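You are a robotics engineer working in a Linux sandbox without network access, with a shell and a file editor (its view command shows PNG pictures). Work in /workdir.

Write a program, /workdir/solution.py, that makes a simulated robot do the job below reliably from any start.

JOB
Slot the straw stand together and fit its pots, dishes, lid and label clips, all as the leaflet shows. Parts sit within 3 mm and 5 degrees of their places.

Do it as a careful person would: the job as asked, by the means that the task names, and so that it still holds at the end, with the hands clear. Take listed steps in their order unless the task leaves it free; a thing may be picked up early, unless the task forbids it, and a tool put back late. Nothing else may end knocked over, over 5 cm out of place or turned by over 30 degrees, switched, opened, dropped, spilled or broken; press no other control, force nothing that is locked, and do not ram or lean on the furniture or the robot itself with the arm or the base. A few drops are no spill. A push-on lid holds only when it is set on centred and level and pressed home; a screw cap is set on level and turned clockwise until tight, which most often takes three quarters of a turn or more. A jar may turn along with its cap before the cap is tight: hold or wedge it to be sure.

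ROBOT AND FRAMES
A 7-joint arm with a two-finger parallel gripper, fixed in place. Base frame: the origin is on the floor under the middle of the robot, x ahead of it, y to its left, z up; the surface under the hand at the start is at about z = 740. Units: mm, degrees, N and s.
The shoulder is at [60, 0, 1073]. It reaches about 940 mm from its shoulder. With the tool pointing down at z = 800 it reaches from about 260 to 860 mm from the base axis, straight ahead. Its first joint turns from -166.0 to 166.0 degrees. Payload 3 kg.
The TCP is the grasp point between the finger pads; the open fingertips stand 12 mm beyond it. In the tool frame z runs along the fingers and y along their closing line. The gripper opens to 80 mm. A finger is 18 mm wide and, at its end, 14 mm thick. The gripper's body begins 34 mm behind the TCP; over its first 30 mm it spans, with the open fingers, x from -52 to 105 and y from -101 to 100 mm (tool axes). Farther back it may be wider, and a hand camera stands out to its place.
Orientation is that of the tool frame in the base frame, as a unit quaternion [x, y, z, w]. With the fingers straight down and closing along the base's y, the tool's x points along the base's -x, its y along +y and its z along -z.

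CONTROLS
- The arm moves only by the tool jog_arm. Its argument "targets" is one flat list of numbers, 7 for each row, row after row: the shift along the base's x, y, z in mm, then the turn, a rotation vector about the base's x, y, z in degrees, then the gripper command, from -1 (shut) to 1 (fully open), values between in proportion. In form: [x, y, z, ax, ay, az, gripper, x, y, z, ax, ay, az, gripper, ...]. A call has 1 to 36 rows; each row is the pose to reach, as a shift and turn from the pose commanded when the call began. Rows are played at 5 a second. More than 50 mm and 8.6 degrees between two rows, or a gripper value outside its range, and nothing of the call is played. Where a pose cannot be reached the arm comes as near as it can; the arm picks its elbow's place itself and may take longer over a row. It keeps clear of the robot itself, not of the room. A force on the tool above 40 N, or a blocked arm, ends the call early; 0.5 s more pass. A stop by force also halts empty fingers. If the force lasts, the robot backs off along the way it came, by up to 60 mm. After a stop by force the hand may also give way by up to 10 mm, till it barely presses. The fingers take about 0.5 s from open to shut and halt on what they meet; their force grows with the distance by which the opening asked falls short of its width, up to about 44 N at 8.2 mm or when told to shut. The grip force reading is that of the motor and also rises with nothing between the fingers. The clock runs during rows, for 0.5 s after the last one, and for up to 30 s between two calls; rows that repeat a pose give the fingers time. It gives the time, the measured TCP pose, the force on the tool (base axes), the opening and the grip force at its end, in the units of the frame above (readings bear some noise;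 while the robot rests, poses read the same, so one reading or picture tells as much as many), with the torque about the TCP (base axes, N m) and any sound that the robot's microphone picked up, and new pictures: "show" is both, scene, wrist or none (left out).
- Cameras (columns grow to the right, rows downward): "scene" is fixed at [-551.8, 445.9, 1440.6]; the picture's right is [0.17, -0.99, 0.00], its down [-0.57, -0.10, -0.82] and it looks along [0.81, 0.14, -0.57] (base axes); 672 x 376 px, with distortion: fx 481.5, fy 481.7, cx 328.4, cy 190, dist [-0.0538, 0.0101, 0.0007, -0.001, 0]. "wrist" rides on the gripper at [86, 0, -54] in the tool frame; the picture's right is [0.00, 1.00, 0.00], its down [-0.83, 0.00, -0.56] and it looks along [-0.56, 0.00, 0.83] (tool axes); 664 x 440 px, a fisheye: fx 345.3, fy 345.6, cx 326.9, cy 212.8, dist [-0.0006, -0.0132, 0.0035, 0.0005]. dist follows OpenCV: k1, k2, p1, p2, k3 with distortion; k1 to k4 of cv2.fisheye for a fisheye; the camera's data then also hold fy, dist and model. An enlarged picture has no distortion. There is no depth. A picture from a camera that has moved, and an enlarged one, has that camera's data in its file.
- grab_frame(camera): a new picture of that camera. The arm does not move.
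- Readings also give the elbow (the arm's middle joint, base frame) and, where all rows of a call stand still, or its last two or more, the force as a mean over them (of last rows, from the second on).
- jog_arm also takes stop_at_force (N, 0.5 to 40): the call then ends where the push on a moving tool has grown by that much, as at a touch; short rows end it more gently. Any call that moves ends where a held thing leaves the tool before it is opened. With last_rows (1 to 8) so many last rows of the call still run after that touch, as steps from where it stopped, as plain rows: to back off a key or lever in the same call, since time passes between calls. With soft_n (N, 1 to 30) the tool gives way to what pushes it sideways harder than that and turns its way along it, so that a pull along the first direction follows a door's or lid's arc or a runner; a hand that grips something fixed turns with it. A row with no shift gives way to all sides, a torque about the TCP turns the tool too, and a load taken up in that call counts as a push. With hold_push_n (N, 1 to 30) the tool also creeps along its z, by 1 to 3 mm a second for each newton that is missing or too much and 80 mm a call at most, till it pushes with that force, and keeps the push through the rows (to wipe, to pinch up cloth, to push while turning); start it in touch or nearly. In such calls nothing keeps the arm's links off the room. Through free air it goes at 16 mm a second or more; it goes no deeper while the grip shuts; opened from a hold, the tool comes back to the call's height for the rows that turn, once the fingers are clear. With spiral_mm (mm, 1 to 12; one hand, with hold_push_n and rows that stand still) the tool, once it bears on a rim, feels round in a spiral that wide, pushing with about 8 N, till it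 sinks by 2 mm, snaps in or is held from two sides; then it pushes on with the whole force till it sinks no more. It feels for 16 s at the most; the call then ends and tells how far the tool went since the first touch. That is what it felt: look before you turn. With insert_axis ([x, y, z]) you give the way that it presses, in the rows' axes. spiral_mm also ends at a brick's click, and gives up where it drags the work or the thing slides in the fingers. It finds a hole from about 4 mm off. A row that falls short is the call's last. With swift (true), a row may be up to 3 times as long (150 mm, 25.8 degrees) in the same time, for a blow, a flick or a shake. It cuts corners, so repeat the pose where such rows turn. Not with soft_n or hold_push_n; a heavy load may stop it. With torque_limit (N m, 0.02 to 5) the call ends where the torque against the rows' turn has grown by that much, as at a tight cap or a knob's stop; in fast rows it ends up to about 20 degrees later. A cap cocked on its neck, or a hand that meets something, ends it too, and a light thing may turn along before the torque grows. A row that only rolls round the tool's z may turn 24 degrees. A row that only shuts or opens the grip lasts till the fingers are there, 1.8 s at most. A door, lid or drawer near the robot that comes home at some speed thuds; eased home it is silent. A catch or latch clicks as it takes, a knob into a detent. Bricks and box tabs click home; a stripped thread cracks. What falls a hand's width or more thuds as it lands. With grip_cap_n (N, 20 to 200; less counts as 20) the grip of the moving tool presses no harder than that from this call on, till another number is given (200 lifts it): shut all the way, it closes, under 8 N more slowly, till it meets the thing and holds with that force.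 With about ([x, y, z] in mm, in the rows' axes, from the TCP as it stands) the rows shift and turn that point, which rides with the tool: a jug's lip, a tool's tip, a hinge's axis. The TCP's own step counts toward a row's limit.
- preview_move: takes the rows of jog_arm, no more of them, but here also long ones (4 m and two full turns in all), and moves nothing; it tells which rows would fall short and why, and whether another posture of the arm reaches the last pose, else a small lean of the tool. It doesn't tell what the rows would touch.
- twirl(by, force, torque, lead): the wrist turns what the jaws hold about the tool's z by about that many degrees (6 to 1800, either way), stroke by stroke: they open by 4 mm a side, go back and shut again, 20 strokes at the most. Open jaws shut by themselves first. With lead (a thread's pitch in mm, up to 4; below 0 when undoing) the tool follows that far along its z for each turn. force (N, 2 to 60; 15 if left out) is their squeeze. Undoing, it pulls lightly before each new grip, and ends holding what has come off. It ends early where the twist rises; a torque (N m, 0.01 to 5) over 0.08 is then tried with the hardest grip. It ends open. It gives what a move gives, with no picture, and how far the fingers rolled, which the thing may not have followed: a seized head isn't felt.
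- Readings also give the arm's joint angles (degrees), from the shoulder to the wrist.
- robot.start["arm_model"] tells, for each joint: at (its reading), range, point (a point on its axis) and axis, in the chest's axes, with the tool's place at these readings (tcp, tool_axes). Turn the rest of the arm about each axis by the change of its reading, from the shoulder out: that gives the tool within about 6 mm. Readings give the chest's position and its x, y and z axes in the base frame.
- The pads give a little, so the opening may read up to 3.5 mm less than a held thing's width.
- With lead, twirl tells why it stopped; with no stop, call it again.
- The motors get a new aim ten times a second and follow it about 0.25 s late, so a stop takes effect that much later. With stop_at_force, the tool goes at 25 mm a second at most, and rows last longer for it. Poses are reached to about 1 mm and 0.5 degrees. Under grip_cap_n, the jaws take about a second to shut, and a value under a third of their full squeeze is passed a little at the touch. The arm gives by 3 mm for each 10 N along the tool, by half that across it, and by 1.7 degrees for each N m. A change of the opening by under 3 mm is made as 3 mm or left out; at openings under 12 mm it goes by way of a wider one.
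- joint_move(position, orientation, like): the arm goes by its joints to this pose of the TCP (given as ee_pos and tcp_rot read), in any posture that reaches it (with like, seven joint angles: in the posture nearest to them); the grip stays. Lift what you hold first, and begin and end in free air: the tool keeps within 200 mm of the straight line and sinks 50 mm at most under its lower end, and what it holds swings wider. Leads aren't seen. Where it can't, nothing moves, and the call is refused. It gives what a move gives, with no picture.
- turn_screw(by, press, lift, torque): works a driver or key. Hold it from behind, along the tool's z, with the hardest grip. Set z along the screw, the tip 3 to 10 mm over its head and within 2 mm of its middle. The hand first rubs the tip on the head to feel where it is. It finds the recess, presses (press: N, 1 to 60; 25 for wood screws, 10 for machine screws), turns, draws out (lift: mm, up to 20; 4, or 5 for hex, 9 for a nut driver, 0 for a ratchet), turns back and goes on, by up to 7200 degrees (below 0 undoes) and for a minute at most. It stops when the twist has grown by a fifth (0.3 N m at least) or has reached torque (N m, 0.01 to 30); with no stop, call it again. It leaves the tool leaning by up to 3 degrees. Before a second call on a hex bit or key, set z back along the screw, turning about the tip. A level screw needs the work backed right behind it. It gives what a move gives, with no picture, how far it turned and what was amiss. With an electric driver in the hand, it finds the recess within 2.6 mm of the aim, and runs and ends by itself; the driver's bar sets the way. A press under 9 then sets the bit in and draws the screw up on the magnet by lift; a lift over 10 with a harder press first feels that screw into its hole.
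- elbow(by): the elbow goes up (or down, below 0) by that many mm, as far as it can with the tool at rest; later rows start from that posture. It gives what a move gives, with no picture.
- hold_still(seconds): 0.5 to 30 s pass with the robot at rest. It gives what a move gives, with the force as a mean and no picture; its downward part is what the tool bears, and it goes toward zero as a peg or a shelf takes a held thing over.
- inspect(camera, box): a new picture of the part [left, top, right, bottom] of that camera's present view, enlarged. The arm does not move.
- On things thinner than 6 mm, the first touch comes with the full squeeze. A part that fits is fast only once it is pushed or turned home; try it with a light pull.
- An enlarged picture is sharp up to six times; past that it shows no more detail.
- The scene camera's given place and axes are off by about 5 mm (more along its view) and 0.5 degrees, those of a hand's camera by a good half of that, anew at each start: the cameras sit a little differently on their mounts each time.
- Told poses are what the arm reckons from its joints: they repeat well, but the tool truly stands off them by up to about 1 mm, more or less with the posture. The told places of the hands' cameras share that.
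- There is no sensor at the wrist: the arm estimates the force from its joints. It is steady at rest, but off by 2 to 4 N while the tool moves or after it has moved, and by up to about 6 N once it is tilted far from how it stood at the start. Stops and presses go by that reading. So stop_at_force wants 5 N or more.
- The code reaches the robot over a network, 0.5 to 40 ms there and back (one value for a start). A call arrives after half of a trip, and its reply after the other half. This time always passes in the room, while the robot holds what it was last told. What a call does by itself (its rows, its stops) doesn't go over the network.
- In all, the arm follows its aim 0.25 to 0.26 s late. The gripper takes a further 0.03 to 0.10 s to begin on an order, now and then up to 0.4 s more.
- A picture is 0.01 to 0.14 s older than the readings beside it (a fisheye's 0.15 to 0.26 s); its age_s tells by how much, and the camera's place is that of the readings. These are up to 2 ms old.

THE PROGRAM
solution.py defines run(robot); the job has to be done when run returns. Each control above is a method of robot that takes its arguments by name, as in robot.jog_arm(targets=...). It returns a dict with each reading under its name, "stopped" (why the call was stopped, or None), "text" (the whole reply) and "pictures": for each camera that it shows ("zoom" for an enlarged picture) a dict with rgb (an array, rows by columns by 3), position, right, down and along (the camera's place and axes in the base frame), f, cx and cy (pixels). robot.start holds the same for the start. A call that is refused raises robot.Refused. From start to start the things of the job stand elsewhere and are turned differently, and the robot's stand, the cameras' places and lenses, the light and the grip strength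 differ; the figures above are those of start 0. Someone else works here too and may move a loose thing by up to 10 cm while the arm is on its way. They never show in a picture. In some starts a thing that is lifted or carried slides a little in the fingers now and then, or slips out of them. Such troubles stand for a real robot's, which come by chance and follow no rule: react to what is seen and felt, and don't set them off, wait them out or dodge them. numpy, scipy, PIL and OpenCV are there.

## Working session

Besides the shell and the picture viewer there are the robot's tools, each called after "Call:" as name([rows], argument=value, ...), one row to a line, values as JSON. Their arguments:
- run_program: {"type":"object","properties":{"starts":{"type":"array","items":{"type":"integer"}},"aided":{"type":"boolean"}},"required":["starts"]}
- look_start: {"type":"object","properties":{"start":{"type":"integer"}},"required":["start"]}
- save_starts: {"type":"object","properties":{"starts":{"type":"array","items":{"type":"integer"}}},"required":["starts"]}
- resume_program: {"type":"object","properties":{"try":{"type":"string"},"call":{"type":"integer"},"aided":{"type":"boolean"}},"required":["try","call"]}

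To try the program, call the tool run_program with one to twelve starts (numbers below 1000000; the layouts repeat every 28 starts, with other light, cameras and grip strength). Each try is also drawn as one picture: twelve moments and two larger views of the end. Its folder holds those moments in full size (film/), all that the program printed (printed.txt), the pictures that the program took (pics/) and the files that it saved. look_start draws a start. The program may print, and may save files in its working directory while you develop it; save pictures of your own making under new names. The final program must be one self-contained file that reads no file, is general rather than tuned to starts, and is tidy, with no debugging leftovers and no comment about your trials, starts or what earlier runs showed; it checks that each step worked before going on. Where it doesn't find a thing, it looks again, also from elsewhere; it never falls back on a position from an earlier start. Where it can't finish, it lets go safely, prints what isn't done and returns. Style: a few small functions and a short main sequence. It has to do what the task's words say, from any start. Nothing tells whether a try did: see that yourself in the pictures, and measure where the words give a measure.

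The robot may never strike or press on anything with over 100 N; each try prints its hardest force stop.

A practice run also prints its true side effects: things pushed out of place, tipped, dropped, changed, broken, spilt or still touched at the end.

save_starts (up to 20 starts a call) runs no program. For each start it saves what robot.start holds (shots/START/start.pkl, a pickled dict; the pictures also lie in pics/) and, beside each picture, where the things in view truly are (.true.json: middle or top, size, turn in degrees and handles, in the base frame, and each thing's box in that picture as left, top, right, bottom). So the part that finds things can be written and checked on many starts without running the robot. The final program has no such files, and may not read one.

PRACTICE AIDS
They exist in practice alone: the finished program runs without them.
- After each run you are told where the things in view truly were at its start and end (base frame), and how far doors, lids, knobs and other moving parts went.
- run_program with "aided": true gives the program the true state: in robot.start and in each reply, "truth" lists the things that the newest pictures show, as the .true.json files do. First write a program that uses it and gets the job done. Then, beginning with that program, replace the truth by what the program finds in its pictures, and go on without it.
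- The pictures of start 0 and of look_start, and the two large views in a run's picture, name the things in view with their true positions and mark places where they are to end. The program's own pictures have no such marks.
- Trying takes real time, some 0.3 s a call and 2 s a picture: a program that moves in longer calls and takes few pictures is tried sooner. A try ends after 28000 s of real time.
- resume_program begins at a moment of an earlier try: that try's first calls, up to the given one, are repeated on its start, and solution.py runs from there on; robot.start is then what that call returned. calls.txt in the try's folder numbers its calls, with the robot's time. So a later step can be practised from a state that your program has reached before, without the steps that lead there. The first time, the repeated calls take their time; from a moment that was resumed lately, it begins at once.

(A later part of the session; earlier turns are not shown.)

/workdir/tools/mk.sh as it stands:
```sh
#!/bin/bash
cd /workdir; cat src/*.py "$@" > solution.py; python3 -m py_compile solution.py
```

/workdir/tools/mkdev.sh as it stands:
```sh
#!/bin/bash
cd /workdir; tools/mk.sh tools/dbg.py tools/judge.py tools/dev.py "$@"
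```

```bash
cd /workdir && cat src/g_work.py
```

```text
# ---------------------------------------------------------------- planning the moves

def plan_fitting(bench, part, start):
    """The best way to take the part from start into its seat in one grip."""
    plan = plan_move(part, part.grips, start, bench.base.pose @ part.seats, bench.others(part), part.drops)
    return plan._replace(seat=inv(bench.base.pose) @ plan.goal) if plan.grip else plan


def roominess(bench, part, pose, shifts):
    """How much room the part at this pose has after each of the shifts, less a cost for an awkward reach."""
    taken = KDTree(np.vstack([apply(place, shape.edges[::2, 0])[:, :2] for shape, place in bench.others(part)]))
    points = np.unique(np.round(apply(pose, part.shape.edges[:, 0])[:, :2] / 8), axis=0) * 8
    room = taken.query(points + shifts[:, None], distance_upper_bound=70)[0].min(1)
    middles = apply(pose, part.shape.middle[None])[:, :2] + shifts
    brink = np.maximum(part.shape.radius / 2 + 40 - bench.inland(middles), 0)
    return np.minimum(room, 70) - abs(norm(middles - SHOULDER[:2], axis=1) - 580) / 6 - 10 * brink


def free_poses(bench, part, stances):
    """Roomy poses on the table for the part in these stances, turned any way; the best come first."""
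    spots, found = spots_round(SHOULDER, 780, 20), []
    spots = spots[bench.inland(spots) > 50]
    for pose in (frame(z=TABLE_Z, yaw=yaw) @ standing for standing in stances for yaw in range(0, 360, 30)):
        merit = roominess(bench, part, pose, spots)
        for _ in range(3):
            spot = spots[merit.argmax()]
            found.append((merit.max(), frame(*spot) @ pose))
            merit -= 200 * (norm(spots - spot, axis=1) < 80)
    found.sort(key=lambda entry: -entry[0])
    return [pose for _, pose in found if clearance(part.shape, raised(pose, 9), bench.others(part)) > 8]


def plan_upright(bench, part, choice):
    """The best way to stand the part upright where it is easy to take on."""
    goals, best = free_poses(bench, part, part.stances[0]), NO_PLAN
    with bench.foreseen(part):
        onward = [min(plan_fitting(bench, part, goal).cost, 100) + k / 10 for k, goal in enumerate(goals)]
    for most in (min(onward, default=0) + slack for slack in (0.5, 2, 5, 20, 200)):
        if most < best.cost:
            handy = [goal for goal, cost in zip(goals, onward) if cost <= most]
            plan = plan_move(part, choice, part.world(), handy, bench.others(part))
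            best = min(best, plan._replace(cost=plan.cost + most), key=lambda plan: plan.cost)
    return best


def plan_turning(bench, part, choice, rank):
    """A way to set a fallen part down in a stance of this rank, from which a new grip turns it further up."""
    others = bench.others(part)
    goals, better = (free_poses(bench, part, part.stances[k]) for k in (rank, rank - 1))
    while (plan := plan_move(part, choice, part.world(), goals, others)).grip:
        if plan_move(part, part.grips + part.rescues, plan.goal, better, others).grip:
            break
        goals = [goal for goal in goals if goal is not plan.goal]
    return plan


def plan_stopover(bench, part):
    """The best way to set the part down so that it is easier to take on."""
    start, others, choice = part.world(), bench.others(part), []
    for some in part.grips, part.rescues:
        choice += [grip for grip in some if hand_cost(part, grip, start, others) < np.inf]
        if choice and (plan := plan_upright(bench, part, choice)).grip:
            return plan
    for rank in range(1, len(part.stances)):
        if (plan := plan_turning(bench, part, choice, rank)).grip:
            return plan
    raise Stuck("the hand can't get at it")


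def laid_down(part):
    """The pose in which the part would lie if nothing propped it up."""
    pose = part.world()
    lying = max(sum(part.stances[1:], []), key=lambda other: other[2, :3] @ pose[2, :3])
    return frame(*middle_of(part)[:2], TABLE_Z, heading(rotate(pose, lying[0, :3]))) @ lying


def drag_ways(bench, part):
    """Ways to slide the part, as shifts from the end back to the start, that bump least and best free it."""
    pose, others = laid_down(part), bench.others(part)
    shifts = np.array([shift for shift in spots_round(np.zeros(2), 260, 20) if norm(shift) > 30])
    ways = [[frame(*shift * share) for share in np.linspace(1, 0, int(norm(shift) / 15) + 1)] for shift in shifts]
    bumps = np.array([sum(clearance(part.shape, raised(step @ pose, 4), others) < 0 for step in way[:-1]) for way in ways])
    costs = 12 * bumps + norm(shifts, axis=1) / 10 - roominess(bench, part, pose, shifts)
    leaning = [grip for grip in part.rescues if 0.5 < -(pose @ grip.pose)[2, 2] < 0.9]
    trials = sorted(leaning, key=lambda grip: grip.cost)[:300:1 + min(len(leaning), 300) // 100]
    for k in np.argsort(costs)[:150]:
        costs[k] -= 100 * any(hand_cost(part, grip, ways[k][0] @ pose, others) < np.inf for grip in trials)
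    return [ways[k] for k in np.argsort(costs) if costs[k] < 150]


def plan_drag(bench, part):
    """Where to lay the fingertips on a part, and the shift by which to slide it."""
    others = bench.others(part)
    length = part.world()[:3, 0] * part.shape.radius / 3
    for way, lean, lead, turn in product(drag_ways(bench, part), (0, 25, 45), (1, 0, 2, -1), range(-60, 151, 15)):
        spot = frame(*middle_of(part) + lead * np.sign(length @ way[0][:3, 3]) * length + (0, 0, 4))
        tips = from_polar(*to_polar(spot)[:3], turn, *rotate(frame(yaw=-turn), np.array([0, -lean, 0]))[:2])
        tools = way @ raised(tips, lean / 7) @ frame(z=-12)
        if all(within_reach(tool) and clearance(hand_shape(0, True), tool, others) > 2 for tool in tools[::-1]):
            return tools[-1], way[0]
    raise Mishap("it can't be slid free")


def plan_next(bench, part):
    plan = plan_fitting(bench, part, part.world())
    return plan if plan.grip else plan_stopover(bench, part)


def fitting_cost(bench, part, base_pose):
    """How hard it will be to fit the part with the base at this pose."""
    with bench.foreseen(part, base_pose):
        plan, seated = plan_fitting(bench, part, part.world()), base_pose @ part.seat
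        return plan.cost if plan.grip else 18 if plan_fitting(bench, part, seated).grip else 60


def shut_in(bench, part):
    """Whether the stand will bar the way to the part by the time that it is its turn."""
    with bench.foreseen(part):
        return not plan_move(part, part.grips, part.world(), [part.world()], bench.others(part)).grip


def arrange(bench):
    """Chooses which side of the base is the front; tells where to draw the base, if the arm is too short."""
    here = bench.base.pose
    options = [(0, np.eye(4))] + [(20 + abs(yaw) / 5, inv(here) @ nearer(here, 43) @ frame(yaw=yaw)) for yaw in (0, 15, -15)]
    best = np.inf, None, None
    for (extra, shift), flip in product(options, (frame(), frame(yaw=180))):
        others = bench.others(bench.base)
        if extra < best[0] - 33 and (not extra or clearance(bench.base.shape, raised(here @ shift, 5), others) > 4):
            cost = extra + sum(fitting_cost(bench, part, here @ shift @ flip) for part in bench.parts)
            log("arrange", extra, round(cost, 1))  #DBG
            if cost < best[0]:
                best = cost, here @ flip, here @ shift @ flip if extra else None
    _, bench.base.pose, site = best
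    return site


# ---------------------------------------------------------------- the work

def reach_for(bench, part, grip):
    """Brings the open fingers round the part."""
    arm = bench.arm
    arm.opening, bench.grip = opening_for(grip), grip
    bench.travel(backed_off(grip, part.world(), 35))
    bench.measure(part)
    over, tool, deepest = (backed_off(grip, part.world(), distance) for distance in (30, 0, -grip.push))
    arm.feel(straight(HAND.pose, over, 8) + straight(over, tool, 8), 10)
    if norm(difference(HAND.pose, tool)[:3]) > 2:
        state("short %s" % difference(HAND.pose, tool).round(1), arm)  #DBG
        arm.feel(straight(HAND.pose, tool, 4), 10)
    if norm(difference(HAND.pose, tool)[:3]) > 3:
        raise Mishap("the hand met something")
    if grip.push:
        arm.line(deepest, 3)


def pick(bench, part, grip):
    """Grips the part and lifts it off."""
    try:
        reach_for(bench, part, grip)
        bench.arm.grip(grip.width - grip.squeeze)
        state("gripped %s" % difference(HAND.pose, part.world() @ grip.pose).round(1), bench.arm)  #DBG
        if not bench.holds():
            raise Mishap("the fingers missed it")
    except Mishap:
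        part.distrust(grip)
        bench.arm.grip(opening_for(grip))
        bench.arm.follow(straight(HAND.pose, drawn_in(backed_off(grip, part.world(), 35)), 10), stop_at_force=15)
        raise
    part.source = part.world()
    part.attach(HAND)
    bench.arm.lift(25)


def release(bench, part):
    """Lets the part go and takes the hand off it."""
    part.attach(None)
    bench.arm.grip(opening_for(bench.grip))
    way = backed_off(bench.grip, part.pose, 35) @ inv(part.pose @ bench.grip.pose)
    bench.arm.line(drawn_in(way @ HAND.pose), 10)


def lower(bench, part, goal, leeway):
    """Sets the held part down by feel, from leeway mm above its goal."""
    tool = goal @ inv(part.pose)
    start = raised(tool, leeway)
    bench.arm.feel(straight(HAND.pose, start, 5) + straight(start, raised(tool, -8), 4), 8)
    state("set down %s" % difference(tool, HAND.pose).round(2), bench.arm)  #DBG
    release(bench, part)
    part.pose = goal


def set_down(bench, part, goal):
    """Stands the held part on the table."""
    bench.travel(raised(goal @ inv(part.pose), 25))
    bench.sight(part)
    if norm(difference(raised(goal, 25), part.world())[3:]) > 1.5:
        bench.arm.line(raised(goal @ inv(part.pose), 25))
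        bench.sight(part)
    lower(bench, part, goal, 15)


def put_aside(bench, part):
    """Sets the held part down on the best free place that the present grip allows, however it sits in the hand."""
    goals = [(3 * rank + k / 10 + norm(difference(goal, part.world())) / 300, goal)
             for rank, stances in enumerate(part.stances) for k, goal in enumerate(free_poses(bench, part, stances))]
    others = bench.others(part)
    _, goal = min(goals or [(0, part.source)], key=lambda entry: entry[0] + hand_cost(part, bench.grip, entry[1], others))
    bench.travel(raised(goal @ inv(part.pose), 90))
    lower(bench, part, goal, 90)


def drag(bench, part):
    """Slides a part over the table with the tips of the shut fingers."""
    arm, (tool, shift) = bench.arm, plan_drag(bench, part)
    arm.opening = 0
    bench.travel(raised(tool, part.shape.radius / 2))
    arm.feel(straight(HAND.pose, raised(tool, -10), 5), 6)
    state("touched %s %s" % (difference(tool, HAND.pose).round(1), shift[:2, 3].round()), arm)  #DBG
    part.pose = shift @ part.pose
    arm.move(straight(HAND.pose, shift @ HAND.pose, 7), hold_push_n=8)
    state("dragged %s" % difference(shift @ tool, HAND.pose).round(1), arm)  #DBG


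def ways_in(part, drop):
    """Ways into a seat, as poses relative to it. A panel goes corner first and up to the groove's end."""
    if part.name == "panel":
        steps = ((-2.5, 16, 4.3), (-2.5, 1.5, 4.3), (1.7, 1.5, 4.3), (2.1, 1.5, 2), (2.1, 1.5, 0), (2.1, -6, 0))
        return [[frame(end * (67 + along), 0, height, pitch=end * tip) @ frame(-67 * end) for along, height, tip in steps]
                for end in (1, -1)]
    if part.name == "lid":
        return [[frame(0, -2, 34), frame(0, -2, 16), frame(z=11), frame(z=-6)]]
    return [[frame(z=part.entry + 6), frame(z=drop + 5), frame(z=drop or -6)]]


def insert(bench, part, seat, drop):
    """Lines the held part up over its seat and lowers it in; presses it home where it clicks in or binds."""
    def tool_at(offset):
        return bench.base.pose @ part.seat @ offset @ inv(part.seat) @ seat @ inv(part.pose)

    def height():
        return HAND.pose[2, 3] - tool_at(frame(z=drop))[2, 3]

    arm = bench.arm
    way = min(ways_in(part, drop), key=lambda way: norm(wrist_of(tool_at(way[0]))))
    bench.travel(raised(tool_at(way[0]), max(bench.floor(tool_at(way[0])) - tool_at(way[0])[2, 3], 0)))
    bench.find_stand([bench.sight(part, bench.base)])
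    for attempt in (1, 2, 3):
        for _ in range(3):
            arm.line(tool_at(way[0]))
            bench.find_stand([bench.sight(part, bench.base)])
            if norm(difference(HAND.pose, tool_at(way[0]))) < 1.5:
                break
        stops = [HAND.pose] + [tool_at(offset) for offset in way[:-1]] + [nearer(tool_at(way[-1]), SKID)]
        arm.feel([pose for start, end in zip(stops, stops[1:]) for pose in straight(start, end, 2.5 if end is stops[-1] else 4)], 10)
        state("lowered %s" % difference(tool_at(np.eye(4)), HAND.pose).round(2), arm)  #DBG
        if height() + drop < part.entry - 2 and (part.press or height() > 2.5):
            poses = [HAND.pose] if part.press else wiggle(raised(HAND.pose, -3), 1 + attempt / 4)
            poses += straight(poses[-1], nearer(tool_at(frame(z=drop or -15)), 2 * SKID), 3)
            arm.feel(poses, min(attempt * part.press, 38) or 20)
            state("pressed %s" % difference(tool_at(np.eye(4)), HAND.pose).round(2), arm)  #DBG
        if height() < 2.5:
            return
        arm.lift(tool_at(way[0])[2, 3] - HAND.pose[2, 3])
    raise Mishap("it does not go in")


def fetch(bench, part, planner):
    """Has a fresh look at the part and its neighbours, picks it up as planned, and returns the plan."""
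    for _ in range(4):
        plan, before = planner(bench, part), part.world()
        bench.look_at(middle_of(part), part.shape.radius, to_polar(before @ plan.grip.pose)[3])
        bench.refresh(bench.arm.look())
        if norm(difference(before, part.world())) < 10:
            log("==", part.name, "fit" if plan.seat is not None else "stopover %.1f" % plan.goal[2, 2], round(plan.cost, 1), round(plan.grip.width), plan.grip.pose[:3, 3].round(), plan.drop, to_polar(part.world() @ plan.grip.pose).round(), to_polar(plan.goal @ plan.grip.pose).round())  #DBG
            pick(bench, part, plan.grip)
            return plan
    raise Mishap("it does not stay put")


def bring_in(bench, part):
    set_down(bench, part, fetch(bench, part, plan_stopover).goal)


def draw_in_stand(bench):
    """Slides the stand nearer by the panel that the hand still holds."""
    bench.arm.lift(2)
    start = HAND.pose
    bench.arm.feel(straight(start, bench.site @ inv(bench.base.pose) @ start, 4), 25)
    state("drawn in %s" % difference(start, HAND.pose).round(1), bench.arm)  #DBG
    moved = HAND.pose @ inv(start) @ bench.base.pose
    bench.base.pose, bench.site = frame(*moved[:2, 3], TABLE_Z, heading(moved[:, 0])), None


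def install(bench, part):
    """Takes one part to its seat, by way of handier places if need be, and checks how it sits."""
    for _ in range(6):
        if bench.is_home(part):
            return bench.check(part)
        plan = fetch(bench, part, plan_next)
        if plan.seat is None:
            set_down(bench, part, plan.goal)
            continue
        insert(bench, part, plan.seat, plan.drop)
        if bench.site is not None:
            draw_in_stand(bench)
        release(bench, part)
        part.pose = bench.base.pose @ plan.seat
    raise Mishap("no grip takes it to its seat")


def recover(bench, part, trouble, wide):
    """Frees the hand after a mishap, and finds again what may have moved."""
    if part.parent is HAND and not bench.holds():
        part.attach(None)
    if isinstance(trouble, Stuck):
        drag(bench, part)
    bench.arm.lift(max(bench.floor(HAND.pose) - HAND.pose[2, 3], 0))
    if isinstance(trouble, Lost) and trouble.thing not in bench.parts:
        bench.hunt(trouble.thing, wide)
    if part.parent is HAND:
        put_aside(bench, part)
    bench.hunt(part, wide)


def persevere(step, bench, part):
    """Does a step with a part, and after a mishap recovers and tries again."""
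    trouble, misses = None, 0
    for _ in range(12):
        try:
            if trouble:
                misses += 1
                recover(bench, part, trouble, misses % 2 == 0)
                misses = 0
            return step(bench, part)
        except (Mishap, bench.arm.robot.Refused) as mishap:
            print(f"{part.name}: {mishap}")
            trouble = mishap
        if misses == 6:
            break
    raise Mishap(f"the {part.name} could not be placed")


def withdraw(bench):
    """Sets down what the hand still holds, and takes the hand up and away."""
    with suppress(Mishap):
        bench.arm.lift(max(1000 - HAND.pose[2, 3], 0))
    for part in bench.held():
        with suppress(Mishap):
            put_aside(bench, part)
    with suppress(Mishap):
        bench.arm.lift(1050 - HAND.pose[2, 3])


def run(robot):
    bench, done = Bench(robot), []
    try:
        bench.survey()
        bench.site = arrange(bench)
        for part in bench.parts[6:]:
            if shut_in(bench, part):
                persevere(bring_in, bench, part)
        for part in bench.parts:
            persevere(install, bench, part)
            done.append(part)
        print("The stand is built.")
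    except Exception as trouble:
        log(traceback.format_exc())  #DBG
        print(f"Stopped: {trouble}. Not fitted:", ", ".join(part.name for part in bench.parts if part not in done))
    withdraw(bench)
```

```bash
cd /workdir && cp -r src /tmp/src_v26 && tools/mkdev.sh && wc -l solution.py && cat tools/dev.py && cat tools/dbg.py
```

```text
1713 solution.py


# ---- development aids
import pickle, time, traceback
np.set_printoptions(precision=2, suppress=True, linewidth=200)
COUNT, BENCH, STATES, SEEN_AT, CLOCK = [0], [], {}, {}, {}
def log(*words):
    print('    ', *words, flush=True)
def note(tag, share, change, view, shown, bench):
    print('  %3d %s %s %.2f %s t=%.0f' % (view.number, tag, shown[0].name, share, np.round(change, 2), bench.arm.reply['time_s']), flush=True)
    cv2.imwrite('d%03d_%s.jpg' % (view.number, tag.split()[0]), draw(view, shown, bench.things))
def state(tag, arm):
    r = arm.reply
    print('      ', tag, 'F', r['contact_force'], 'gap', r['finger_gap'], 'j', np.round(r['joint angles']).astype(int).tolist(), (r['stopped'] or '')[:18], flush=True)
class Proxy:
    def __init__(self, robot):
        self.robot, self.start, self.Refused, self.calls = robot, robot.start, robot.Refused, 0
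        self.truth(robot.start)
    def truth(self, r):
        held = [p for p in BENCH[0].parts if p.parent is HAND] if BENCH else []
        mine = {'cross panel': 'panel', 'sugar dish': 'dish', 'dish lid': 'lid', 'stand base': 'base'}
        for t in r.get('truth', []):
            name = mine.get(t['name'], ' '.join(t['name'].split()[::2]) if len(t['name'].split()) == 3 else t['name'])
            same = [x for x in BENCH[0].things if x.name == name and x.pose is not None] if BENCH else []
            if same and COUNT[0] > 12:
                x = min(same, key=lambda x: norm(middle_of(x) - t['centre'])); e = (t['centre'] - middle_of(x)) @ x.world()[:3, :3]
                tilt = np.degrees(np.arccos(min(x.world()[2, 2], 1)))
                if (norm(e) > (5 if x in held else 12) or abs(tilt - t['tilt']) > 2.5) and norm(SEEN_AT.get(x, 0) - np.r_[t['centre'], t['tilt']]) > 4:
                    SEEN_AT[x] = np.r_[t['centre'], t['tilt']]
                    print('   TRUTH', name, 'held' * (x in held), 'off', e.round(), 'at', t['centre'], 'yaw', t['yaw'], 'tilt', t['tilt'], 'believed', round(tilt), 'pic', COUNT[0] + 1)
    def __getattr__(self, name):
        def call(**kw):
            t0 = time.time(); r = getattr(self.robot, name)(**kw); self.calls += 1
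            CLOCK[name] = CLOCK.get(name, 0) + time.time() - t0
            extra = [l for l in r['text'].split('\n') if any(w in l for w in ('sound', 'heard', 'micro', 'click', 'thud'))]
            if extra or (r['stopped'] and 'changed by as much' not in r['stopped']): print('   EVENT call', self.calls, 't=%.0f' % r['time_s'], r['stopped'], extra, r['ee_pos'], 'gap', r['finger_gap'])
            if r['pictures']: self.truth(r); COUNT[0] += 1; self.last = r
            return r
        return call
_view, _init, _run = Arm.view, Bench.__init__, run
def view_hook(self, picture):
    v = _view(self, picture); v.number = COUNT[0]
    if BENCH:
        b = BENCH[0]; every = [b.base, b.leaflet] + b.rests + b.parts
        STATES[v.number] = dict(picture={k: x for k, x in picture.items() if k != 'rgb'}, gap=self.gap, camera=CAMERA.pose, cast=View.cast, hand=HAND.pose, call=self.robot.calls,
            things=[(t.pose, 'hand' if t.parent is HAND else every.index(t.parent) if t.parent else None, t in b.things) for t in every], truth=self.robot.last.get('truth'))
    return v
def init_hook(self, robot):
    _init(self, robot); BENCH.append(self)
Arm.view, Bench.__init__ = view_hook, init_hook
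def run(robot):
    t0 = time.time()
    try: _run(Proxy(robot))
    except Exception: print(traceback.format_exc())
    seen = {(t['name'], tuple(t['centre']), t['yaw'], t['tilt']) for camera in ('scene', 'wrist') for t in robot.grab_frame(camera=camera).get('truth', [])}
    print('VERDICT', judge(list(seen)))
    pickle.dump(STATES, open('states.pkl', 'wb'))
    print('real %.0f s' % (time.time() - t0), {k: round(v) for k, v in CLOCK.items()})
    print(' ' * 3000)


def draw(view, shown, things, up=1):
    im = np.clip(view.rgb * (235 / np.percentile(view.rgb, 99.5)), 0, 255).astype(np.uint8)[..., ::-1].copy()
    if up != 1: im = cv2.resize(im, None, fx=up, fy=up, interpolation=cv2.INTER_CUBIC)
    for t in shown:
        E = visible_edges(view, t, things)
        if not len(E): continue
        m = Trace(view, t, E, 8)
        ok = ((m.strength > 0.05) * (abs(m.offsets) < 3 * np.hypot(0.15 * m.scale, 0.4)[:, None])).any(1)
        for q, o, l in zip(m.pixels, ok, m.outline):
            cv2.circle(im, tuple(int(round(16 * ((v + .5) * up - .5))) for v in q), 22 if l else 12, (255, 0, 0) if o else (0, 0, 255), -1, cv2.LINE_AA, 4)
    return im
```

Call:
run_program(starts=[95,96,97,98,99,100,101,102,103,121], aided=true)

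```text
start 95: the program ran to its end; ended at 575 s after 327 calls; force stops 0; side effects: none; picture: runs/026_start95/film.png
truly, at the start (base frame, mm): stand base middle [619.0, 269.0, 749.0], turned 6.0 degrees; cross panel middle [400.0, 450.0, 798.0], turned -35.0 degrees; low slotted board middle [726.0, 16.0, 766.0], turned -51.0 degrees; cross panel middle [442.0, 419.0, 798.0], turned -35.0 degrees; medium slotted board middle [767.0, 49.0, 781.0], turned -51.0 degrees; cross panel middle [485.0, 389.0, 798.0], turned -35.0 degrees; tall slotted board middle [807.0, 82.0, 808.0], turned -51.0 degrees; green straw pot middle [311.0, 269.0, 790.0], turned -24.0 degrees; sugar dish middle [531.0, 21.0, 763.0], turned 169.0 degrees; green label clip middle [403.0, 566.0, 757.0], turned -128.0 degrees; yellow straw pot middle [235.0, 451.0, 790.0], turned 157.0 degrees; sugar dish middle [658.0, -57.0, 763.0], turned -157.0 degrees; yellow label clip middle [298.0, 687.0, 757.0], turned 133.0 degrees; dish lid middle [414.0, 152.0, 754.0], turned 30.0 degrees; panel rest middle [442.0, 419.0, 751.0], turned 55.0 degrees
truly, at the end (base frame, mm): stand base middle [619.0, 265.0, 749.0], turned 6.0 degrees; cross panel middle [619.0, 266.0, 798.0], turned 6.0 degrees; low slotted board middle [625.0, 212.0, 776.0], turned 6.0 degrees; cross panel middle [536.0, 257.0, 798.0], turned 6.0 degrees; medium slotted board middle [620.0, 258.0, 791.0], turned 6.0 degrees; cross panel middle [702.0, 275.0, 798.0], turned 6.0 degrees; tall slotted board middle [613.0, 319.0, 818.0], turned 6.0 degrees; green straw pot middle [575.0, 283.0, 808.0], turned 6.0 degrees; sugar dish middle [663.0, 239.0, 781.0], turned -174.0 degrees; green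 label clip middle [573.0, 315.0, 883.0], turned -174.0 degrees; yellow straw pot middle [658.0, 294.0, 808.0], turned -174.0 degrees; sugar dish middle [580.0, 231.0, 781.0], turned 6.0 degrees; yellow label clip middle [654.0, 324.0, 883.0], turned -174.0 degrees; dish lid middle [581.0, 231.0, 811.0], turned -174.0 degrees; panel rest middle [443.0, 419.0, 751.0], turned 55.0 degrees; board rest middle [766.0, 49.0, 751.0], turned -51.0 degrees

start 96: the program ran to its end; ended at 617 s after 341 calls; force stops 0; side effects: none; picture: runs/026_start96/film.png
truly, at the start (base frame, mm): stand base middle [640.0, 228.0, 749.0], turned 57.0 degrees; cross panel middle [355.0, 395.0, 798.0], turned -43.0 degrees; low slotted board middle [745.0, 0.0, 766.0], turned -71.0 degrees; cross panel middle [393.0, 360.0, 798.0], turned -43.0 degrees; medium slotted board middle [794.0, 17.0, 781.0], turned -71.0 degrees; cross panel middle [431.0, 325.0, 798.0], turned -43.0 degrees; tall slotted board middle [843.0, 34.0, 808.0], turned -71.0 degrees; green straw pot middle [433.0, 178.0, 790.0], turned 168.0 degrees; sugar dish middle [618.0, -57.0, 763.0], turned -51.0 degrees; green label clip middle [471.0, 488.0, 757.0], turned -94.0 degrees; yellow straw pot middle [173.0, 405.0, 790.0], turned 134.0 degrees; sugar dish middle [702.0, -171.0, 763.0], turned 141.0 degrees; yellow label clip middle [616.0, 434.0, 757.0], turned 135.0 degrees; dish lid middle [498.0, 70.0, 754.0], turned -49.0 degrees; panel rest middle [393.0, 360.0, 751.0], turned 47.0 degrees
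truly, at the end (base frame, mm): stand base middle [635.0, 230.0, 749.0], turned 57.0 degrees; cross panel middle [636.0, 230.0, 798.0], turned 57.0 degrees; low slotted board middle [681.0, 201.0, 776.0], turned -123.0 degrees; cross panel middle [590.0, 159.0, 798.0], turned 57.0 degrees; medium slotted board middle [643.0, 226.0, 791.0], turned -123.0 degrees; cross panel middle [681.0, 301.0, 798.0], turned 57.0 degrees; tall slotted board middle [590.0, 259.0, 818.0], turned 57.0 degrees; green straw pot middle [593.0, 207.0, 808.0], turned -122.0 degrees; sugar dish middle [639.0, 178.0, 781.0], turned 57.0 degrees; green label clip middle [568.0, 224.0, 883.0], turned -123.0 degrees; yellow straw pot middle [640.0, 278.0, 808.0], turned 58.0 degrees; sugar dish middle [685.0, 248.0, 781.0], turned 57.0 degrees; yellow label clip middle [613.0, 294.0, 883.0], turned -123.0 degrees; dish lid middle [639.0, 177.0, 811.0], turned 58.0 degrees; panel rest middle [392.0, 360.0, 751.0], turned 48.0 degrees; leaflet middle [631.0, 652.0, 873.0], turned -34.0 degrees

start 97: the program ran to its end; ended at 675 s after 361 calls; force stops 0; side effects: none; picture: runs/026_start97/film.png
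truly, at the start (base frame, mm): stand base middle [634.0, 315.0, 749.0], turned -151.0 degrees; cross panel middle [377.0, 500.0, 798.0], turned -45.0 degrees; low slotted board middle [717.0, 39.0, 766.0], turned -77.0 degrees; cross panel middle [414.0, 463.0, 798.0], turned -45.0 degrees; medium slotted board middle [768.0, 51.0, 781.0], turned -77.0 degrees; cross panel middle [451.0, 426.0, 798.0], turned -45.0 degrees; tall slotted board middle [819.0, 63.0, 808.0], turned -77.0 degrees; green straw pot middle [409.0, 259.0, 790.0], turned 115.0 degrees; sugar dish middle [496.0, 384.0, 763.0], turned 34.0 degrees; green label clip middle [582.0, 477.0, 757.0], turned -138.0 degrees; yellow straw pot middle [258.0, 436.0, 790.0], turned -120.0 degrees; sugar dish middle [584.0, 104.0, 763.0], turned -121.0 degrees; yellow label clip middle [364.0, 349.0, 757.0], turned -20.0 degrees; dish lid middle [497.0, 178.0, 754.0], turned -58.0 degrees; panel rest middle [414.0, 463.0, 751.0], turned 45.0 degrees
truly, at the end (base frame, mm): stand base middle [635.0, 314.0, 749.0], turned -151.0 degrees; cross panel middle [635.0, 314.0, 798.0], turned -151.0 degrees; low slotted board middle [609.0, 361.0, 776.0], turned -151.0 degrees; cross panel middle [709.0, 354.0, 798.0], turned -151.0 degrees; medium slotted board middle [631.0, 321.0, 791.0], turned -151.0 degrees; cross panel middle [561.0, 274.0, 798.0], turned -151.0 degrees; tall slotted board middle [661.0, 267.0, 818.0], turned -151.0 degrees; green straw pot middle [683.0, 314.0, 808.0], turned 29.0 degrees; sugar dish middle [583.0, 321.0, 781.0], turned -151.0 degrees; green label clip middle [697.0, 286.0, 883.0], turned 29.0 degrees; yellow straw pot middle [609.0, 273.0, 808.0], turned -151.0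 degrees; sugar dish middle [656.0, 360.0, 781.0], turned 29.0 degrees; yellow label clip middle [623.0, 246.0, 883.0], turned 29.0 degrees; dish lid middle [656.0, 360.0, 811.0], turned -151.0 degrees; board rest middle [768.0, 51.0, 751.0], turned -77.0 degrees; panel rest middle [414.0, 463.0, 751.0], turned 45.0 degrees

start 98: the program ran to its end; ended at 625 s after 342 calls; force stops 0; side effects: none; picture: runs/026_start98/film.png
truly, at the start (base frame, mm): stand base middle [576.0, 464.0, 749.0], turned -40.0 degrees; cross panel middle [378.0, 692.0, 798.0], turned -41.0 degrees; low slotted board middle [747.0, 207.0, 766.0], turned -11.0 degrees; cross panel middle [417.0, 658.0, 798.0], turned -41.0 degrees; medium slotted board middle [757.0, 258.0, 781.0], turned -11.0 degrees; cross panel middle [456.0, 624.0, 798.0], turned -41.0 degrees; tall slotted board middle [767.0, 309.0, 808.0], turned -11.0 degrees; green straw pot middle [310.0, 458.0, 790.0], turned -31.0 degrees; sugar dish middle [491.0, 335.0, 763.0], turned -29.0 degrees; green label clip middle [361.0, 527.0, 757.0], turned -65.0 degrees; yellow straw pot middle [206.0, 810.0, 790.0], turned -16.0 degrees; sugar dish middle [590.0, 189.0, 763.0], turned -104.0 degrees; yellow label clip middle [234.0, 527.0, 757.0], turned 147.0 degrees; dish lid middle [390.0, 336.0, 754.0], turned -30.0 degrees
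truly, at the end (base frame, mm): stand base middle [573.0, 462.0, 749.0], turned -40.0 degrees; cross panel middle [573.0, 462.0, 798.0], turned -40.0 degrees; low slotted board middle [538.0, 421.0, 776.0], turned -40.0 degrees; cross panel middle [509.0, 516.0, 798.0], turned -40.0 degrees; medium slotted board middle [568.0, 456.0, 791.0], turned -40.0 degrees; cross panel middle [637.0, 408.0, 798.0], turned -40.0 degrees; tall slotted board middle [608.0, 504.0, 818.0], turned -40.0 degrees; green straw pot middle [555.0, 506.0, 808.0], turned 140.0 degrees; sugar dish middle [521.0, 466.0, 781.0], turned -40.0 degrees; green label clip middle [577.0, 530.0, 883.0], turned 140.0 degrees; yellow straw pot middle [620.0, 452.0, 808.0], turned 140.0 degrees; sugar dish middle [585.0, 410.0, 781.0], turned -40.0 degrees; yellow label clip middle [640.0, 476.0, 883.0], turned -41.0 degrees; dish lid middle [521.0, 465.0, 811.0], turned -40.0 degrees; board rest middle [757.0, 258.0, 751.0], turned -11.0 degrees; panel rest middle [417.0, 658.0, 751.0], turned 49.0 degrees

start 99: the program ran to its end; ended at 683 s after 374 calls; force stops 0; side effects: none; picture: runs/026_start99/film.png
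truly, at the start (base frame, mm): stand base middle [491.0, 432.0, 749.0], turned -64.0 degrees; cross panel middle [270.0, 673.0, 798.0], turned -52.0 degrees; low slotted board middle [695.0, 249.0, 766.0], turned -45.0 degrees; cross panel middle [301.0, 632.0, 798.0], turned -52.0 degrees; medium slotted board middle [732.0, 286.0, 781.0], turned -45.0 degrees; cross panel middle [333.0, 591.0, 798.0], turned -52.0 degrees; tall slotted board middle [769.0, 323.0, 808.0], turned -45.0 degrees; green straw pot middle [660.0, 552.0, 790.0], turned 149.0 degrees; sugar dish middle [588.0, 265.0, 763.0], turned -52.0 degrees; green label clip middle [553.0, 611.0, 757.0], turned -33.0 degrees; yellow straw pot middle [277.0, 810.0, 790.0], turned -24.0 degrees; sugar dish middle [793.0, 439.0, 763.0], turned -23.0 degrees; yellow label clip middle [171.0, 702.0, 757.0], turned -151.0 degrees; dish lid middle [636.0, 146.0, 754.0], turned 105.0 degrees; panel rest middle [301.0, 632.0, 751.0], turned 38.0 degrees
truly, at the end (base frame, mm): stand base middle [487.0, 430.0, 749.0], turned -65.0 degrees; cross panel middle [487.0, 430.0, 798.0], turned 115.0 degrees; low slotted board middle [535.0, 452.0, 776.0], turned -65.0 degrees; cross panel middle [522.0, 354.0, 798.0], turned 115.0 degrees; medium slotted board middle [494.0, 433.0, 791.0], turned -65.0 degrees; cross panel middle [451.0, 506.0, 798.0], turned 115.0 degrees; tall slotted board middle [437.0, 407.0, 818.0], turned 115.0 degrees; green straw pot middle [483.0, 383.0, 808.0], turned 115.0 degrees; sugar dish middle [532.0, 404.0, 781.0], turned 115.0 degrees; green label clip middle [455.0, 370.0, 883.0], turned -65.0 degrees; yellow straw pot middle [448.0, 458.0, 808.0], turned 115.0 degrees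; sugar dish middle [496.0, 481.0, 781.0], turned 115.0 degrees; yellow label clip middle [419.0, 446.0, 883.0], turned -65.0 degrees; dish lid middle [532.0, 404.0, 811.0], turned 115.0 degrees; panel rest middle [301.0, 633.0, 751.0], turned 37.0 degrees

start 100: the program ran to its end; ended at 562 s after 327 calls; force stops 0; side effects: none; picture: runs/026_start100/film.png
truly, at the start (base frame, mm): stand base middle [479.0, 458.0, 749.0], turned 35.0 degrees; cross panel middle [278.0, 613.0, 798.0], turned -28.0 degrees; low slotted board middle [682.0, 215.0, 766.0], turned -16.0 degrees; cross panel middle [324.0, 588.0, 798.0], turned -28.0 degrees; medium slotted board middle [696.0, 265.0, 781.0], turned -16.0 degrees; cross panel middle [370.0, 564.0, 798.0], turned -28.0 degrees; tall slotted board middle [711.0, 315.0, 808.0], turned -16.0 degrees; green straw pot middle [246.0, 448.0, 790.0], turned -85.0 degrees; sugar dish middle [415.0, 223.0, 763.0], turned -95.0 degrees; green label clip middle [241.0, 701.0, 757.0], turned 152.0 degrees; yellow straw pot middle [147.0, 524.0, 790.0], turned -72.0 degrees; sugar dish middle [581.0, 40.0, 763.0], turned 134.0 degrees; yellow label clip middle [53.0, 613.0, 757.0], turned -156.0 degrees; dish lid middle [329.0, 361.0, 754.0], turned -14.0 degrees; board rest middle [696.0, 265.0, 751.0], turned -16.0 degrees
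truly, at the end (base frame, mm): stand base middle [482.0, 454.0, 749.0], turned 35.0 degrees; cross panel middle [482.0, 454.0, 798.0], turned 35.0 degrees; low slotted board middle [513.0, 410.0, 776.0], turned 35.0 degrees; cross panel middle [413.0, 406.0, 798.0], turned 35.0 degrees; medium slotted board middle [486.0, 448.0, 791.0], turned -145.0 degrees; cross panel middle [551.0, 502.0, 798.0], turned 35.0 degrees; tall slotted board middle [451.0, 498.0, 818.0], turned 35.0 degrees; green straw pot middle [435.0, 449.0, 808.0], turned -145.0 degrees; sugar dish middle [533.0, 453.0, 781.0], turned 35.0 degrees; green label clip middle [416.0, 474.0, 883.0], turned -145.0 degrees; yellow straw pot middle [503.0, 497.0, 808.0], turned 35.0 degrees; yellow label clip middle [485.0, 523.0, 883.0], turned -145.0 degrees; dish lid middle [465.0, 406.0, 811.0], turned 35.0 degrees; panel rest middle [324.0, 589.0, 751.0], turned 62.0 degrees; leaflet middle [453.0, 885.0, 873.0], turned -33.0 degrees

start 101: the program ran to its end; ended at 753 s after 401 calls; force stops 0; side effects: none; picture: runs/026_start101/film.png
truly, at the start (base frame, mm): stand base middle [743.0, -77.0, 749.0], turned 34.0 degrees; cross panel middle [710.0, 205.0, 798.0], turned -87.0 degrees; low slotted board middle [645.0, -351.0, 766.0], turned -92.0 degrees; cross panel middle [713.0, 153.0, 798.0], turned -87.0 degrees; medium slotted board middle [697.0, -352.0, 781.0], turned -92.0 degrees; cross panel middle [716.0, 101.0, 798.0], turned -87.0 degrees; tall slotted board middle [749.0, -354.0, 808.0], turned -92.0 degrees; green straw pot middle [549.0, 103.0, 790.0], turned -82.0 degrees; sugar dish middle [548.0, -190.0, 763.0], turned -134.0 degrees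; green label clip middle [575.0, 349.0, 757.0], turned 42.0 degrees; yellow straw pot middle [821.0, 343.0, 790.0], turned 53.0 degrees; sugar dish middle [845.0, -236.0, 763.0], turned 0.0 degrees; yellow label clip middle [833.0, 187.0, 757.0], turned 65.0 degrees; dish lid middle [556.0, -49.0, 754.0], turned -69.0 degrees; panel rest middle [713.0, 153.0, 751.0], turned 3.0 degrees
truly, at the end (base frame, mm): stand base middle [741.0, -74.0, 749.0], turned 34.0 degrees; cross panel middle [741.0, -74.0, 798.0], turned -146.0 degrees; low slotted board middle [710.0, -29.0, 776.0], turned -146.0 degrees; cross panel middle [811.0, -27.0, 798.0], turned -146.0 degrees; medium slotted board middle [737.0, -67.0, 791.0], turned -146.0 degrees; cross panel middle [672.0, -121.0, 798.0], turned -146.0 degrees; tall slotted board middle [772.0, -118.0, 818.0], turned 34.0 degrees; green straw pot middle [788.0, -69.0, 808.0], turned 34.0 degrees; sugar dish middle [758.0, -25.0, 781.0], turned -146.0 degrees; green label clip middle [806.0, -95.0, 883.0], turned 34.0 degrees; yellow straw pot middle [720.0, -116.0, 808.0], turned 35.0 degrees; sugar dish middle [688.0, -71.0, 781.0], turned -146.0 degrees; yellow label clip middle [737.0, -142.0, 883.0], turned 34.0 degrees; dish lid middle [758.0, -26.0, 811.0], turned -146.0 degrees; board rest middle [697.0, -352.0, 751.0], turned -92.0 degrees; panel rest middle [713.0, 154.0, 751.0], turned 3.0 degrees

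start 102: the program ran to its end; ended at 710 s after 378 calls; force stops 0; side effects: none; picture: runs/026_start102/film.png
truly, at the start (base frame, mm): stand base middle [581.0, 355.0, 749.0], turned -30.0 degrees; cross panel middle [370.0, 552.0, 798.0], turned -37.0 degrees; low slotted board middle [743.0, 135.0, 766.0], turned -60.0 degrees; cross panel middle [412.0, 520.0, 798.0], turned -37.0 degrees; medium slotted board middle [788.0, 161.0, 781.0], turned -60.0 degrees; cross panel middle [454.0, 489.0, 798.0], turned -37.0 degrees; tall slotted board middle [833.0, 187.0, 808.0], turned -60.0 degrees; green straw pot middle [355.0, 384.0, 790.0], turned -44.0 degrees; sugar dish middle [640.0, 17.0, 763.0], turned -32.0 degrees; green label clip middle [517.0, 590.0, 757.0], turned 96.0 degrees; yellow straw pot middle [235.0, 618.0, 790.0], turned 105.0 degrees; sugar dish middle [659.0, 103.0, 763.0], turned 132.0 degrees; yellow label clip middle [369.0, 715.0, 757.0], turned -102.0 degrees; dish lid middle [273.0, 452.0, 754.0], turned -127.0 degrees; panel rest middle [412.0, 520.0, 751.0], turned 53.0 degrees
truly, at the end (base frame, mm): stand base middle [578.0, 350.0, 749.0], turned -29.0 degrees; cross panel middle [578.0, 350.0, 798.0], turned 151.0 degrees; low slotted board middle [604.0, 397.0, 776.0], turned 151.0 degrees; cross panel middle [651.0, 309.0, 798.0], turned 151.0 degrees; medium slotted board middle [581.0, 357.0, 791.0], turned 151.0 degrees; cross panel middle [504.0, 391.0, 798.0], turned 151.0 degrees; tall slotted board middle [551.0, 303.0, 818.0], turned 151.0 degrees; green straw pot middle [603.0, 309.0, 808.0], turned 151.0 degrees; sugar dish middle [556.0, 397.0, 781.0], turned -29.0 degrees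; green label clip middle [589.0, 282.0, 883.0], turned -29.0 degrees; yellow straw pot middle [530.0, 350.0, 808.0], turned 151.0 degrees; sugar dish middle [630.0, 357.0, 781.0], turned 151.0 degrees; yellow label clip middle [514.0, 324.0, 883.0], turned -29.0 degrees; dish lid middle [630.0, 358.0, 811.0], turned 151.0 degrees; panel rest middle [412.0, 520.0, 751.0], turned 53.0 degrees; board rest middle [788.0, 161.0, 751.0], turned -60.0 degrees

start 103: the program ran to its end; ended at 806 s after 440 calls; force stops 0; side effects: none; picture: runs/026_start103/film.png
truly, at the start (base frame, mm): stand base middle [497.0, 429.0, 749.0], turned -62.0 degrees; cross panel middle [281.0, 678.0, 798.0], turned -46.0 degrees; low slotted board middle [644.0, 225.0, 766.0], turned -45.0 degrees; cross panel middle [317.0, 641.0, 798.0], turned -46.0 degrees; medium slotted board middle [681.0, 262.0, 781.0], turned -45.0 degrees; cross panel middle [353.0, 604.0, 798.0], turned -46.0 degrees; tall slotted board middle [717.0, 299.0, 808.0], turned -45.0 degrees; green straw pot middle [263.0, 446.0, 790.0], turned 51.0 degrees; sugar dish middle [815.0, 419.0, 763.0], turned -162.0 degrees; green label clip middle [278.0, 794.0, 757.0], turned -48.0 degrees; yellow straw pot middle [154.0, 591.0, 790.0], turned -9.0 degrees; sugar dish middle [596.0, 151.0, 763.0], turned -147.0 degrees; yellow label clip middle [393.0, 707.0, 757.0], turned 153.0 degrees; dish lid middle [379.0, 296.0, 754.0], turned 33.0 degrees; board rest middle [681.0, 262.0, 751.0], turned -45.0 degrees
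truly, at the end (base frame, mm): stand base middle [494.0, 428.0, 749.0], turned -63.0 degrees; cross panel middle [493.0, 428.0, 798.0], turned -63.0 degrees; low slotted board middle [445.0, 403.0, 776.0], turned -63.0 degrees; cross panel middle [454.0, 503.0, 798.0], turned -63.0 degrees; medium slotted board middle [486.0, 424.0, 791.0], turned -63.0 degrees; cross panel middle [532.0, 353.0, 798.0], turned -62.0 degrees; tall slotted board middle [541.0, 453.0, 818.0], turned -62.0 degrees; green straw pot middle [495.0, 475.0, 808.0], turned 118.0 degrees; sugar dish middle [485.0, 376.0, 781.0], turned 118.0 degrees; green label clip middle [522.0, 490.0, 883.0], turned -62.0 degrees; yellow straw pot middle [533.0, 401.0, 808.0], turned 118.0 degrees; sugar dish middle [446.0, 452.0, 781.0], turned 117.0 degrees; yellow label clip middle [560.0, 416.0, 883.0], turned 118.0 degrees; dish lid middle [446.0, 452.0, 811.0], turned 117.0 degrees; board rest middle [681.0, 262.0, 751.0], turned -45.0 degrees; panel rest middle [317.0, 640.0, 751.0], turned 44.0 degrees

start 121: the program ran to its end; ended at 706 s after 382 calls; force stops 0; side effects: none; picture: runs/026_start121/film.png
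truly, at the start (base frame, mm): stand base middle [823.0, -178.0, 749.0], turned -91.0 degrees; cross panel middle [779.0, 130.0, 798.0], turned -84.0 degrees; low slotted board middle [674.0, -442.0, 766.0], turned -70.0 degrees; cross panel middle [784.0, 79.0, 798.0], turned -84.0 degrees; medium slotted board middle [723.0, -424.0, 781.0], turned -70.0 degrees; cross panel middle [790.0, 27.0, 798.0], turned -84.0 degrees; tall slotted board middle [772.0, -407.0, 808.0], turned -70.0 degrees; green straw pot middle [754.0, 293.0, 790.0], turned -177.0 degrees; sugar dish middle [583.0, -261.0, 763.0], turned -69.0 degrees; green label clip middle [608.0, -86.0, 757.0], turned 56.0 degrees; yellow straw pot middle [620.0, 64.0, 790.0], turned 102.0 degrees; sugar dish middle [589.0, -401.0, 763.0], turned 89.0 degrees; yellow label clip middle [813.0, 212.0, 757.0], turned -65.0 degrees; dish lid middle [661.0, -181.0, 754.0], turned 112.0 degrees; panel rest middle [784.0, 79.0, 751.0], turned 6.0 degrees
truly, at the end (base frame, mm): stand base middle [778.0, -169.0, 749.0], turned -92.0 degrees; cross panel middle [778.0, -169.0, 798.0], turned -92.0 degrees; low slotted board middle [724.0, -168.0, 776.0], turned 88.0 degrees; cross panel middle [780.0, -85.0, 798.0], turned -92.0 degrees; medium slotted board middle [770.0, -169.0, 791.0], turned -92.0 degrees; cross panel middle [776.0, -253.0, 798.0], turned -92.0 degrees; tall slotted board middle [832.0, -171.0, 818.0], turned -92.0 degrees; green straw pot middle [802.0, -128.0, 808.0], turned -91.0 degrees; sugar dish middle [748.0, -127.0, 781.0], turned -91.0 degrees; green label clip middle [833.0, -129.0, 883.0], turned -92.0 degrees; yellow straw pot middle [799.0, -212.0, 808.0], turned -92.0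 degrees; sugar dish middle [745.0, -211.0, 781.0], turned 88.0 degrees; yellow label clip middle [831.0, -212.0, 883.0], turned -92.0 degrees; dish lid middle [748.0, -126.0, 811.0], turned 88.0 degrees; board rest middle [723.0, -424.0, 751.0], turned -70.0 degrees; panel rest middle [784.0, 79.0, 751.0], turned 6.0 degrees
```

```bash
cd /workdir; cat tools/lg.sh; for d in runs/026_*; do echo "== $d"; grep -hE "VERDICT|TRUTH|EVENT|^[a-z ]+: |Stopped|built|Trace" $d/printed.txt | grep -v "click" | cut -c1-170; done
```

```text
#!/bin/bash
# compact log: only unusual lines
python3 - "$@" <<'P'
import sys,re,glob
for d in sys.argv[1:]:
  for f in sorted(glob.glob(f'/workdir/runs/{d}/printed.txt')):
    print('-----',f.split('/')[-2]); head=''
    for l in open(f):
        l=l.rstrip()
        if not l.strip(): continue
        nums=[float(x) for x in re.findall(r'-?\d+\.?\d*(?:e-?\d+)?',l[l.find('['):l.find(']')])] if '[' in l else []
        m=re.search(r' (\d\.\d+) \[',l); share=float(m.group(1)) if m else 1
        big=max(map(abs,nums),default=0)
        if l.strip().startswith('=='):
            head=l
            if 'stopover' not in l: continue
            head=''
        elif l.strip().startswith('pose ') or l.startswith('real '): continue
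        elif 'TRUTH leaflet' in l or 'gripped' in l or 'arrange' in l: continue
        elif ' refresh ' in l and share>0.6 and big<6: continue
        elif ' search ' in l and 'leaflet' not in l and nums[0]>0.45 and head=='': continue
        elif ' search leaflet' in l and nums[0]>0.3: continue
        elif re.search(r'\d (measured|in hand|stand|checked) ',l) and share>0.68 and big<(1.6 if 'stand' not in l else 4.6): continue
        elif 'calibrated' in l and share>.8: continue
        elif ('lowered' in l or 'pressed' in l or 'set down' in l) and (abs(nums[2])<1.5 or 'medium' in head and abs(nums[2]-26)<1.5): continue
        if head.strip(): print(re.sub(' +',' ',head)[:130]); head=' '
        print(re.sub(' +',' ',re.sub(r' j \[.*?\]|; the commanded.*?one|stopped in row ','',l))[:150])
P
== runs/026_start100
   TRUTH leaflet  off [23.  6.  0.] at [453.0, 885.0, 873.0] yaw -33.0 tilt 0 believed 0 pic 14
The stand is built.
VERDICT listed 12/13 worst 1.6 mm (dish lid [0.5, 1.4, 0.5]) turn 0 tilt 0
== runs/026_start101
   TRUTH leaflet  off [24. -1.  0.] at [1017.0, 313.0, 873.0] yaw -82.0 tilt 0 believed 0 pic 14
   TRUTH low board held off [ 1. -0. -4.] at [710.0, -30.0, 917.0] yaw -145.0 tilt 5 believed 0 pic 40
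   TRUTH yellow pot  off [-55. -30.   0.] at [812.0, 281.0, 790.0] yaw 54.0 tilt 0 believed 0 pic 49
yellow pot: it is not where it was
   TRUTH yellow clip  off [57.  4.  0.] at [833.0, 187.0, 757.0] yaw 65.0 tilt 0 believed 0 pic 54
The stand is built.
VERDICT listed 13/13 worst 1.4 mm (dish lid [1.1, 0.7, 0.5]) turn 1 tilt 0
== runs/026_start102
   TRUTH leaflet  off [25.  2.  0.] at [634.0, 757.0, 873.0] yaw -27.0 tilt 0 believed 0 pic 14
   TRUTH tall board held off [ -3.  -0. -22.] at [554.0, 301.0, 911.0] yaw 151.0 tilt 0 believed 0 pic 30
   TRUTH dish  off [ 54. -13.  -0.] at [603.0, 57.0, 763.0] yaw -33.0 tilt 0 believed 0 pic 59
dish: it is not where it was
   TRUTH dish  off [ 123. -276.  -18.] at [603.0, 57.0, 763.0] yaw -33.0 tilt 0 believed 0 pic 64
The stand is built.
VERDICT listed 13/13 worst 1.4 mm (yellow label clip [1.4, -0.2, 0.0]) turn 0 tilt 1
== runs/026_start103
   TRUTH leaflet  off [27. -1.  0.] at [528.0, 852.0, 873.0] yaw -38.0 tilt 0 believed 0 pic 14
   EVENT call 93 t=195 stopped in row 5: the held thing left the tool; the commanded pose is now the measured one [] [366.6, 615.7, 965.5] gap 0.0
panel: stopped in row 5: the held thing left the tool; the commanded pose is now the measured one
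   TRUTH panel  off [   6.   69. -184.] at [308.0, 656.0, 766.0] yaw 63.0 tilt 90 believed 0 pic 25
   TRUTH panel  off [-56. 205. -32.] at [308.0, 656.0, 766.0] yaw 63.0 tilt 90 believed 0 pic 29
The stand is built.
VERDICT listed 13/13 worst 1.9 mm (cross panel [-1.0, -1.6, 0.0]) turn 1 tilt 1
== runs/026_start121
   TRUTH leaflet  off [25.  1.  0.] at [1042.0, 219.0, 873.0] yaw -72.0 tilt 0 believed 0 pic 14
   TRUTH dish  off [ 54. -24.  -0.] at [563.0, -454.0, 763.0] yaw 90.0 tilt 0 believed 0 pic 59
dish: it is not where it was
   TRUTH dish  off [-333.  173.  -18.] at [563.0, -454.0, 763.0] yaw 90.0 tilt 0 believed 0 pic 64
The stand is built.
VERDICT listed 13/13 worst 1.2 mm (sugar dish [1.1, -0.4, 0.0]) turn 1 tilt 1
== runs/026_start95
   TRUTH leaflet  off [26.  2.  0.] at [513.0, 757.0, 873.0] yaw -37.0 tilt 0 believed 0 pic 14
The stand is built.
VERDICT listed 13/13 worst 1.8 mm (yellow straw pot [-0.2, 1.8, 0.0]) turn 0 tilt 0
== runs/026_start96
   TRUTH leaflet  off [25. -0.  0.] at [631.0, 652.0, 873.0] yaw -34.0 tilt 0 believed 0 pic 14
The stand is built.
VERDICT listed 13/13 worst 1.4 mm (yellow straw pot [1.0, -1.1, 0.0]) turn 1 tilt 0
== runs/026_start97
   TRUTH leaflet  off [15. -3.  0.] at [623.0, 705.0, 873.0] yaw -38.0 tilt 0 believed 0 pic 14
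   TRUTH lid held off [ 0.  0. -0.] at [657.0, 363.0, 844.0] yaw -151.0 tilt 10 believed 1 pic 67
The stand is built.
VERDICT listed 13/13 worst 1.7 mm (dish lid [1.3, 0.9, 0.5]) turn 0 tilt 0
== runs/026_start98
   TRUTH leaflet  off [24.  2.  1.] at [552.0, 870.0, 873.0] yaw -42.0 tilt 0 believed 0 pic 14
   TRUTH green clip held off [ 0.  1. -1.] at [577.0, 529.0, 900.0] yaw 140.0 tilt 3 believed 0 pic 72
The stand is built.
VERDICT listed 13/13 worst 1.5 mm (green label clip [1.4, 0.7, 0.0]) turn 1 tilt 0
== runs/026_start99
   TRUTH leaflet  off [24.  3.  0.] at [513.0, 919.0, 873.0] yaw -37.0 tilt 0 believed 0 pic 14
The stand is built.
VERDICT listed 13/13 worst 1.5 mm (yellow label clip [1.2, 0.9, 0.0]) turn 0 tilt 1
```

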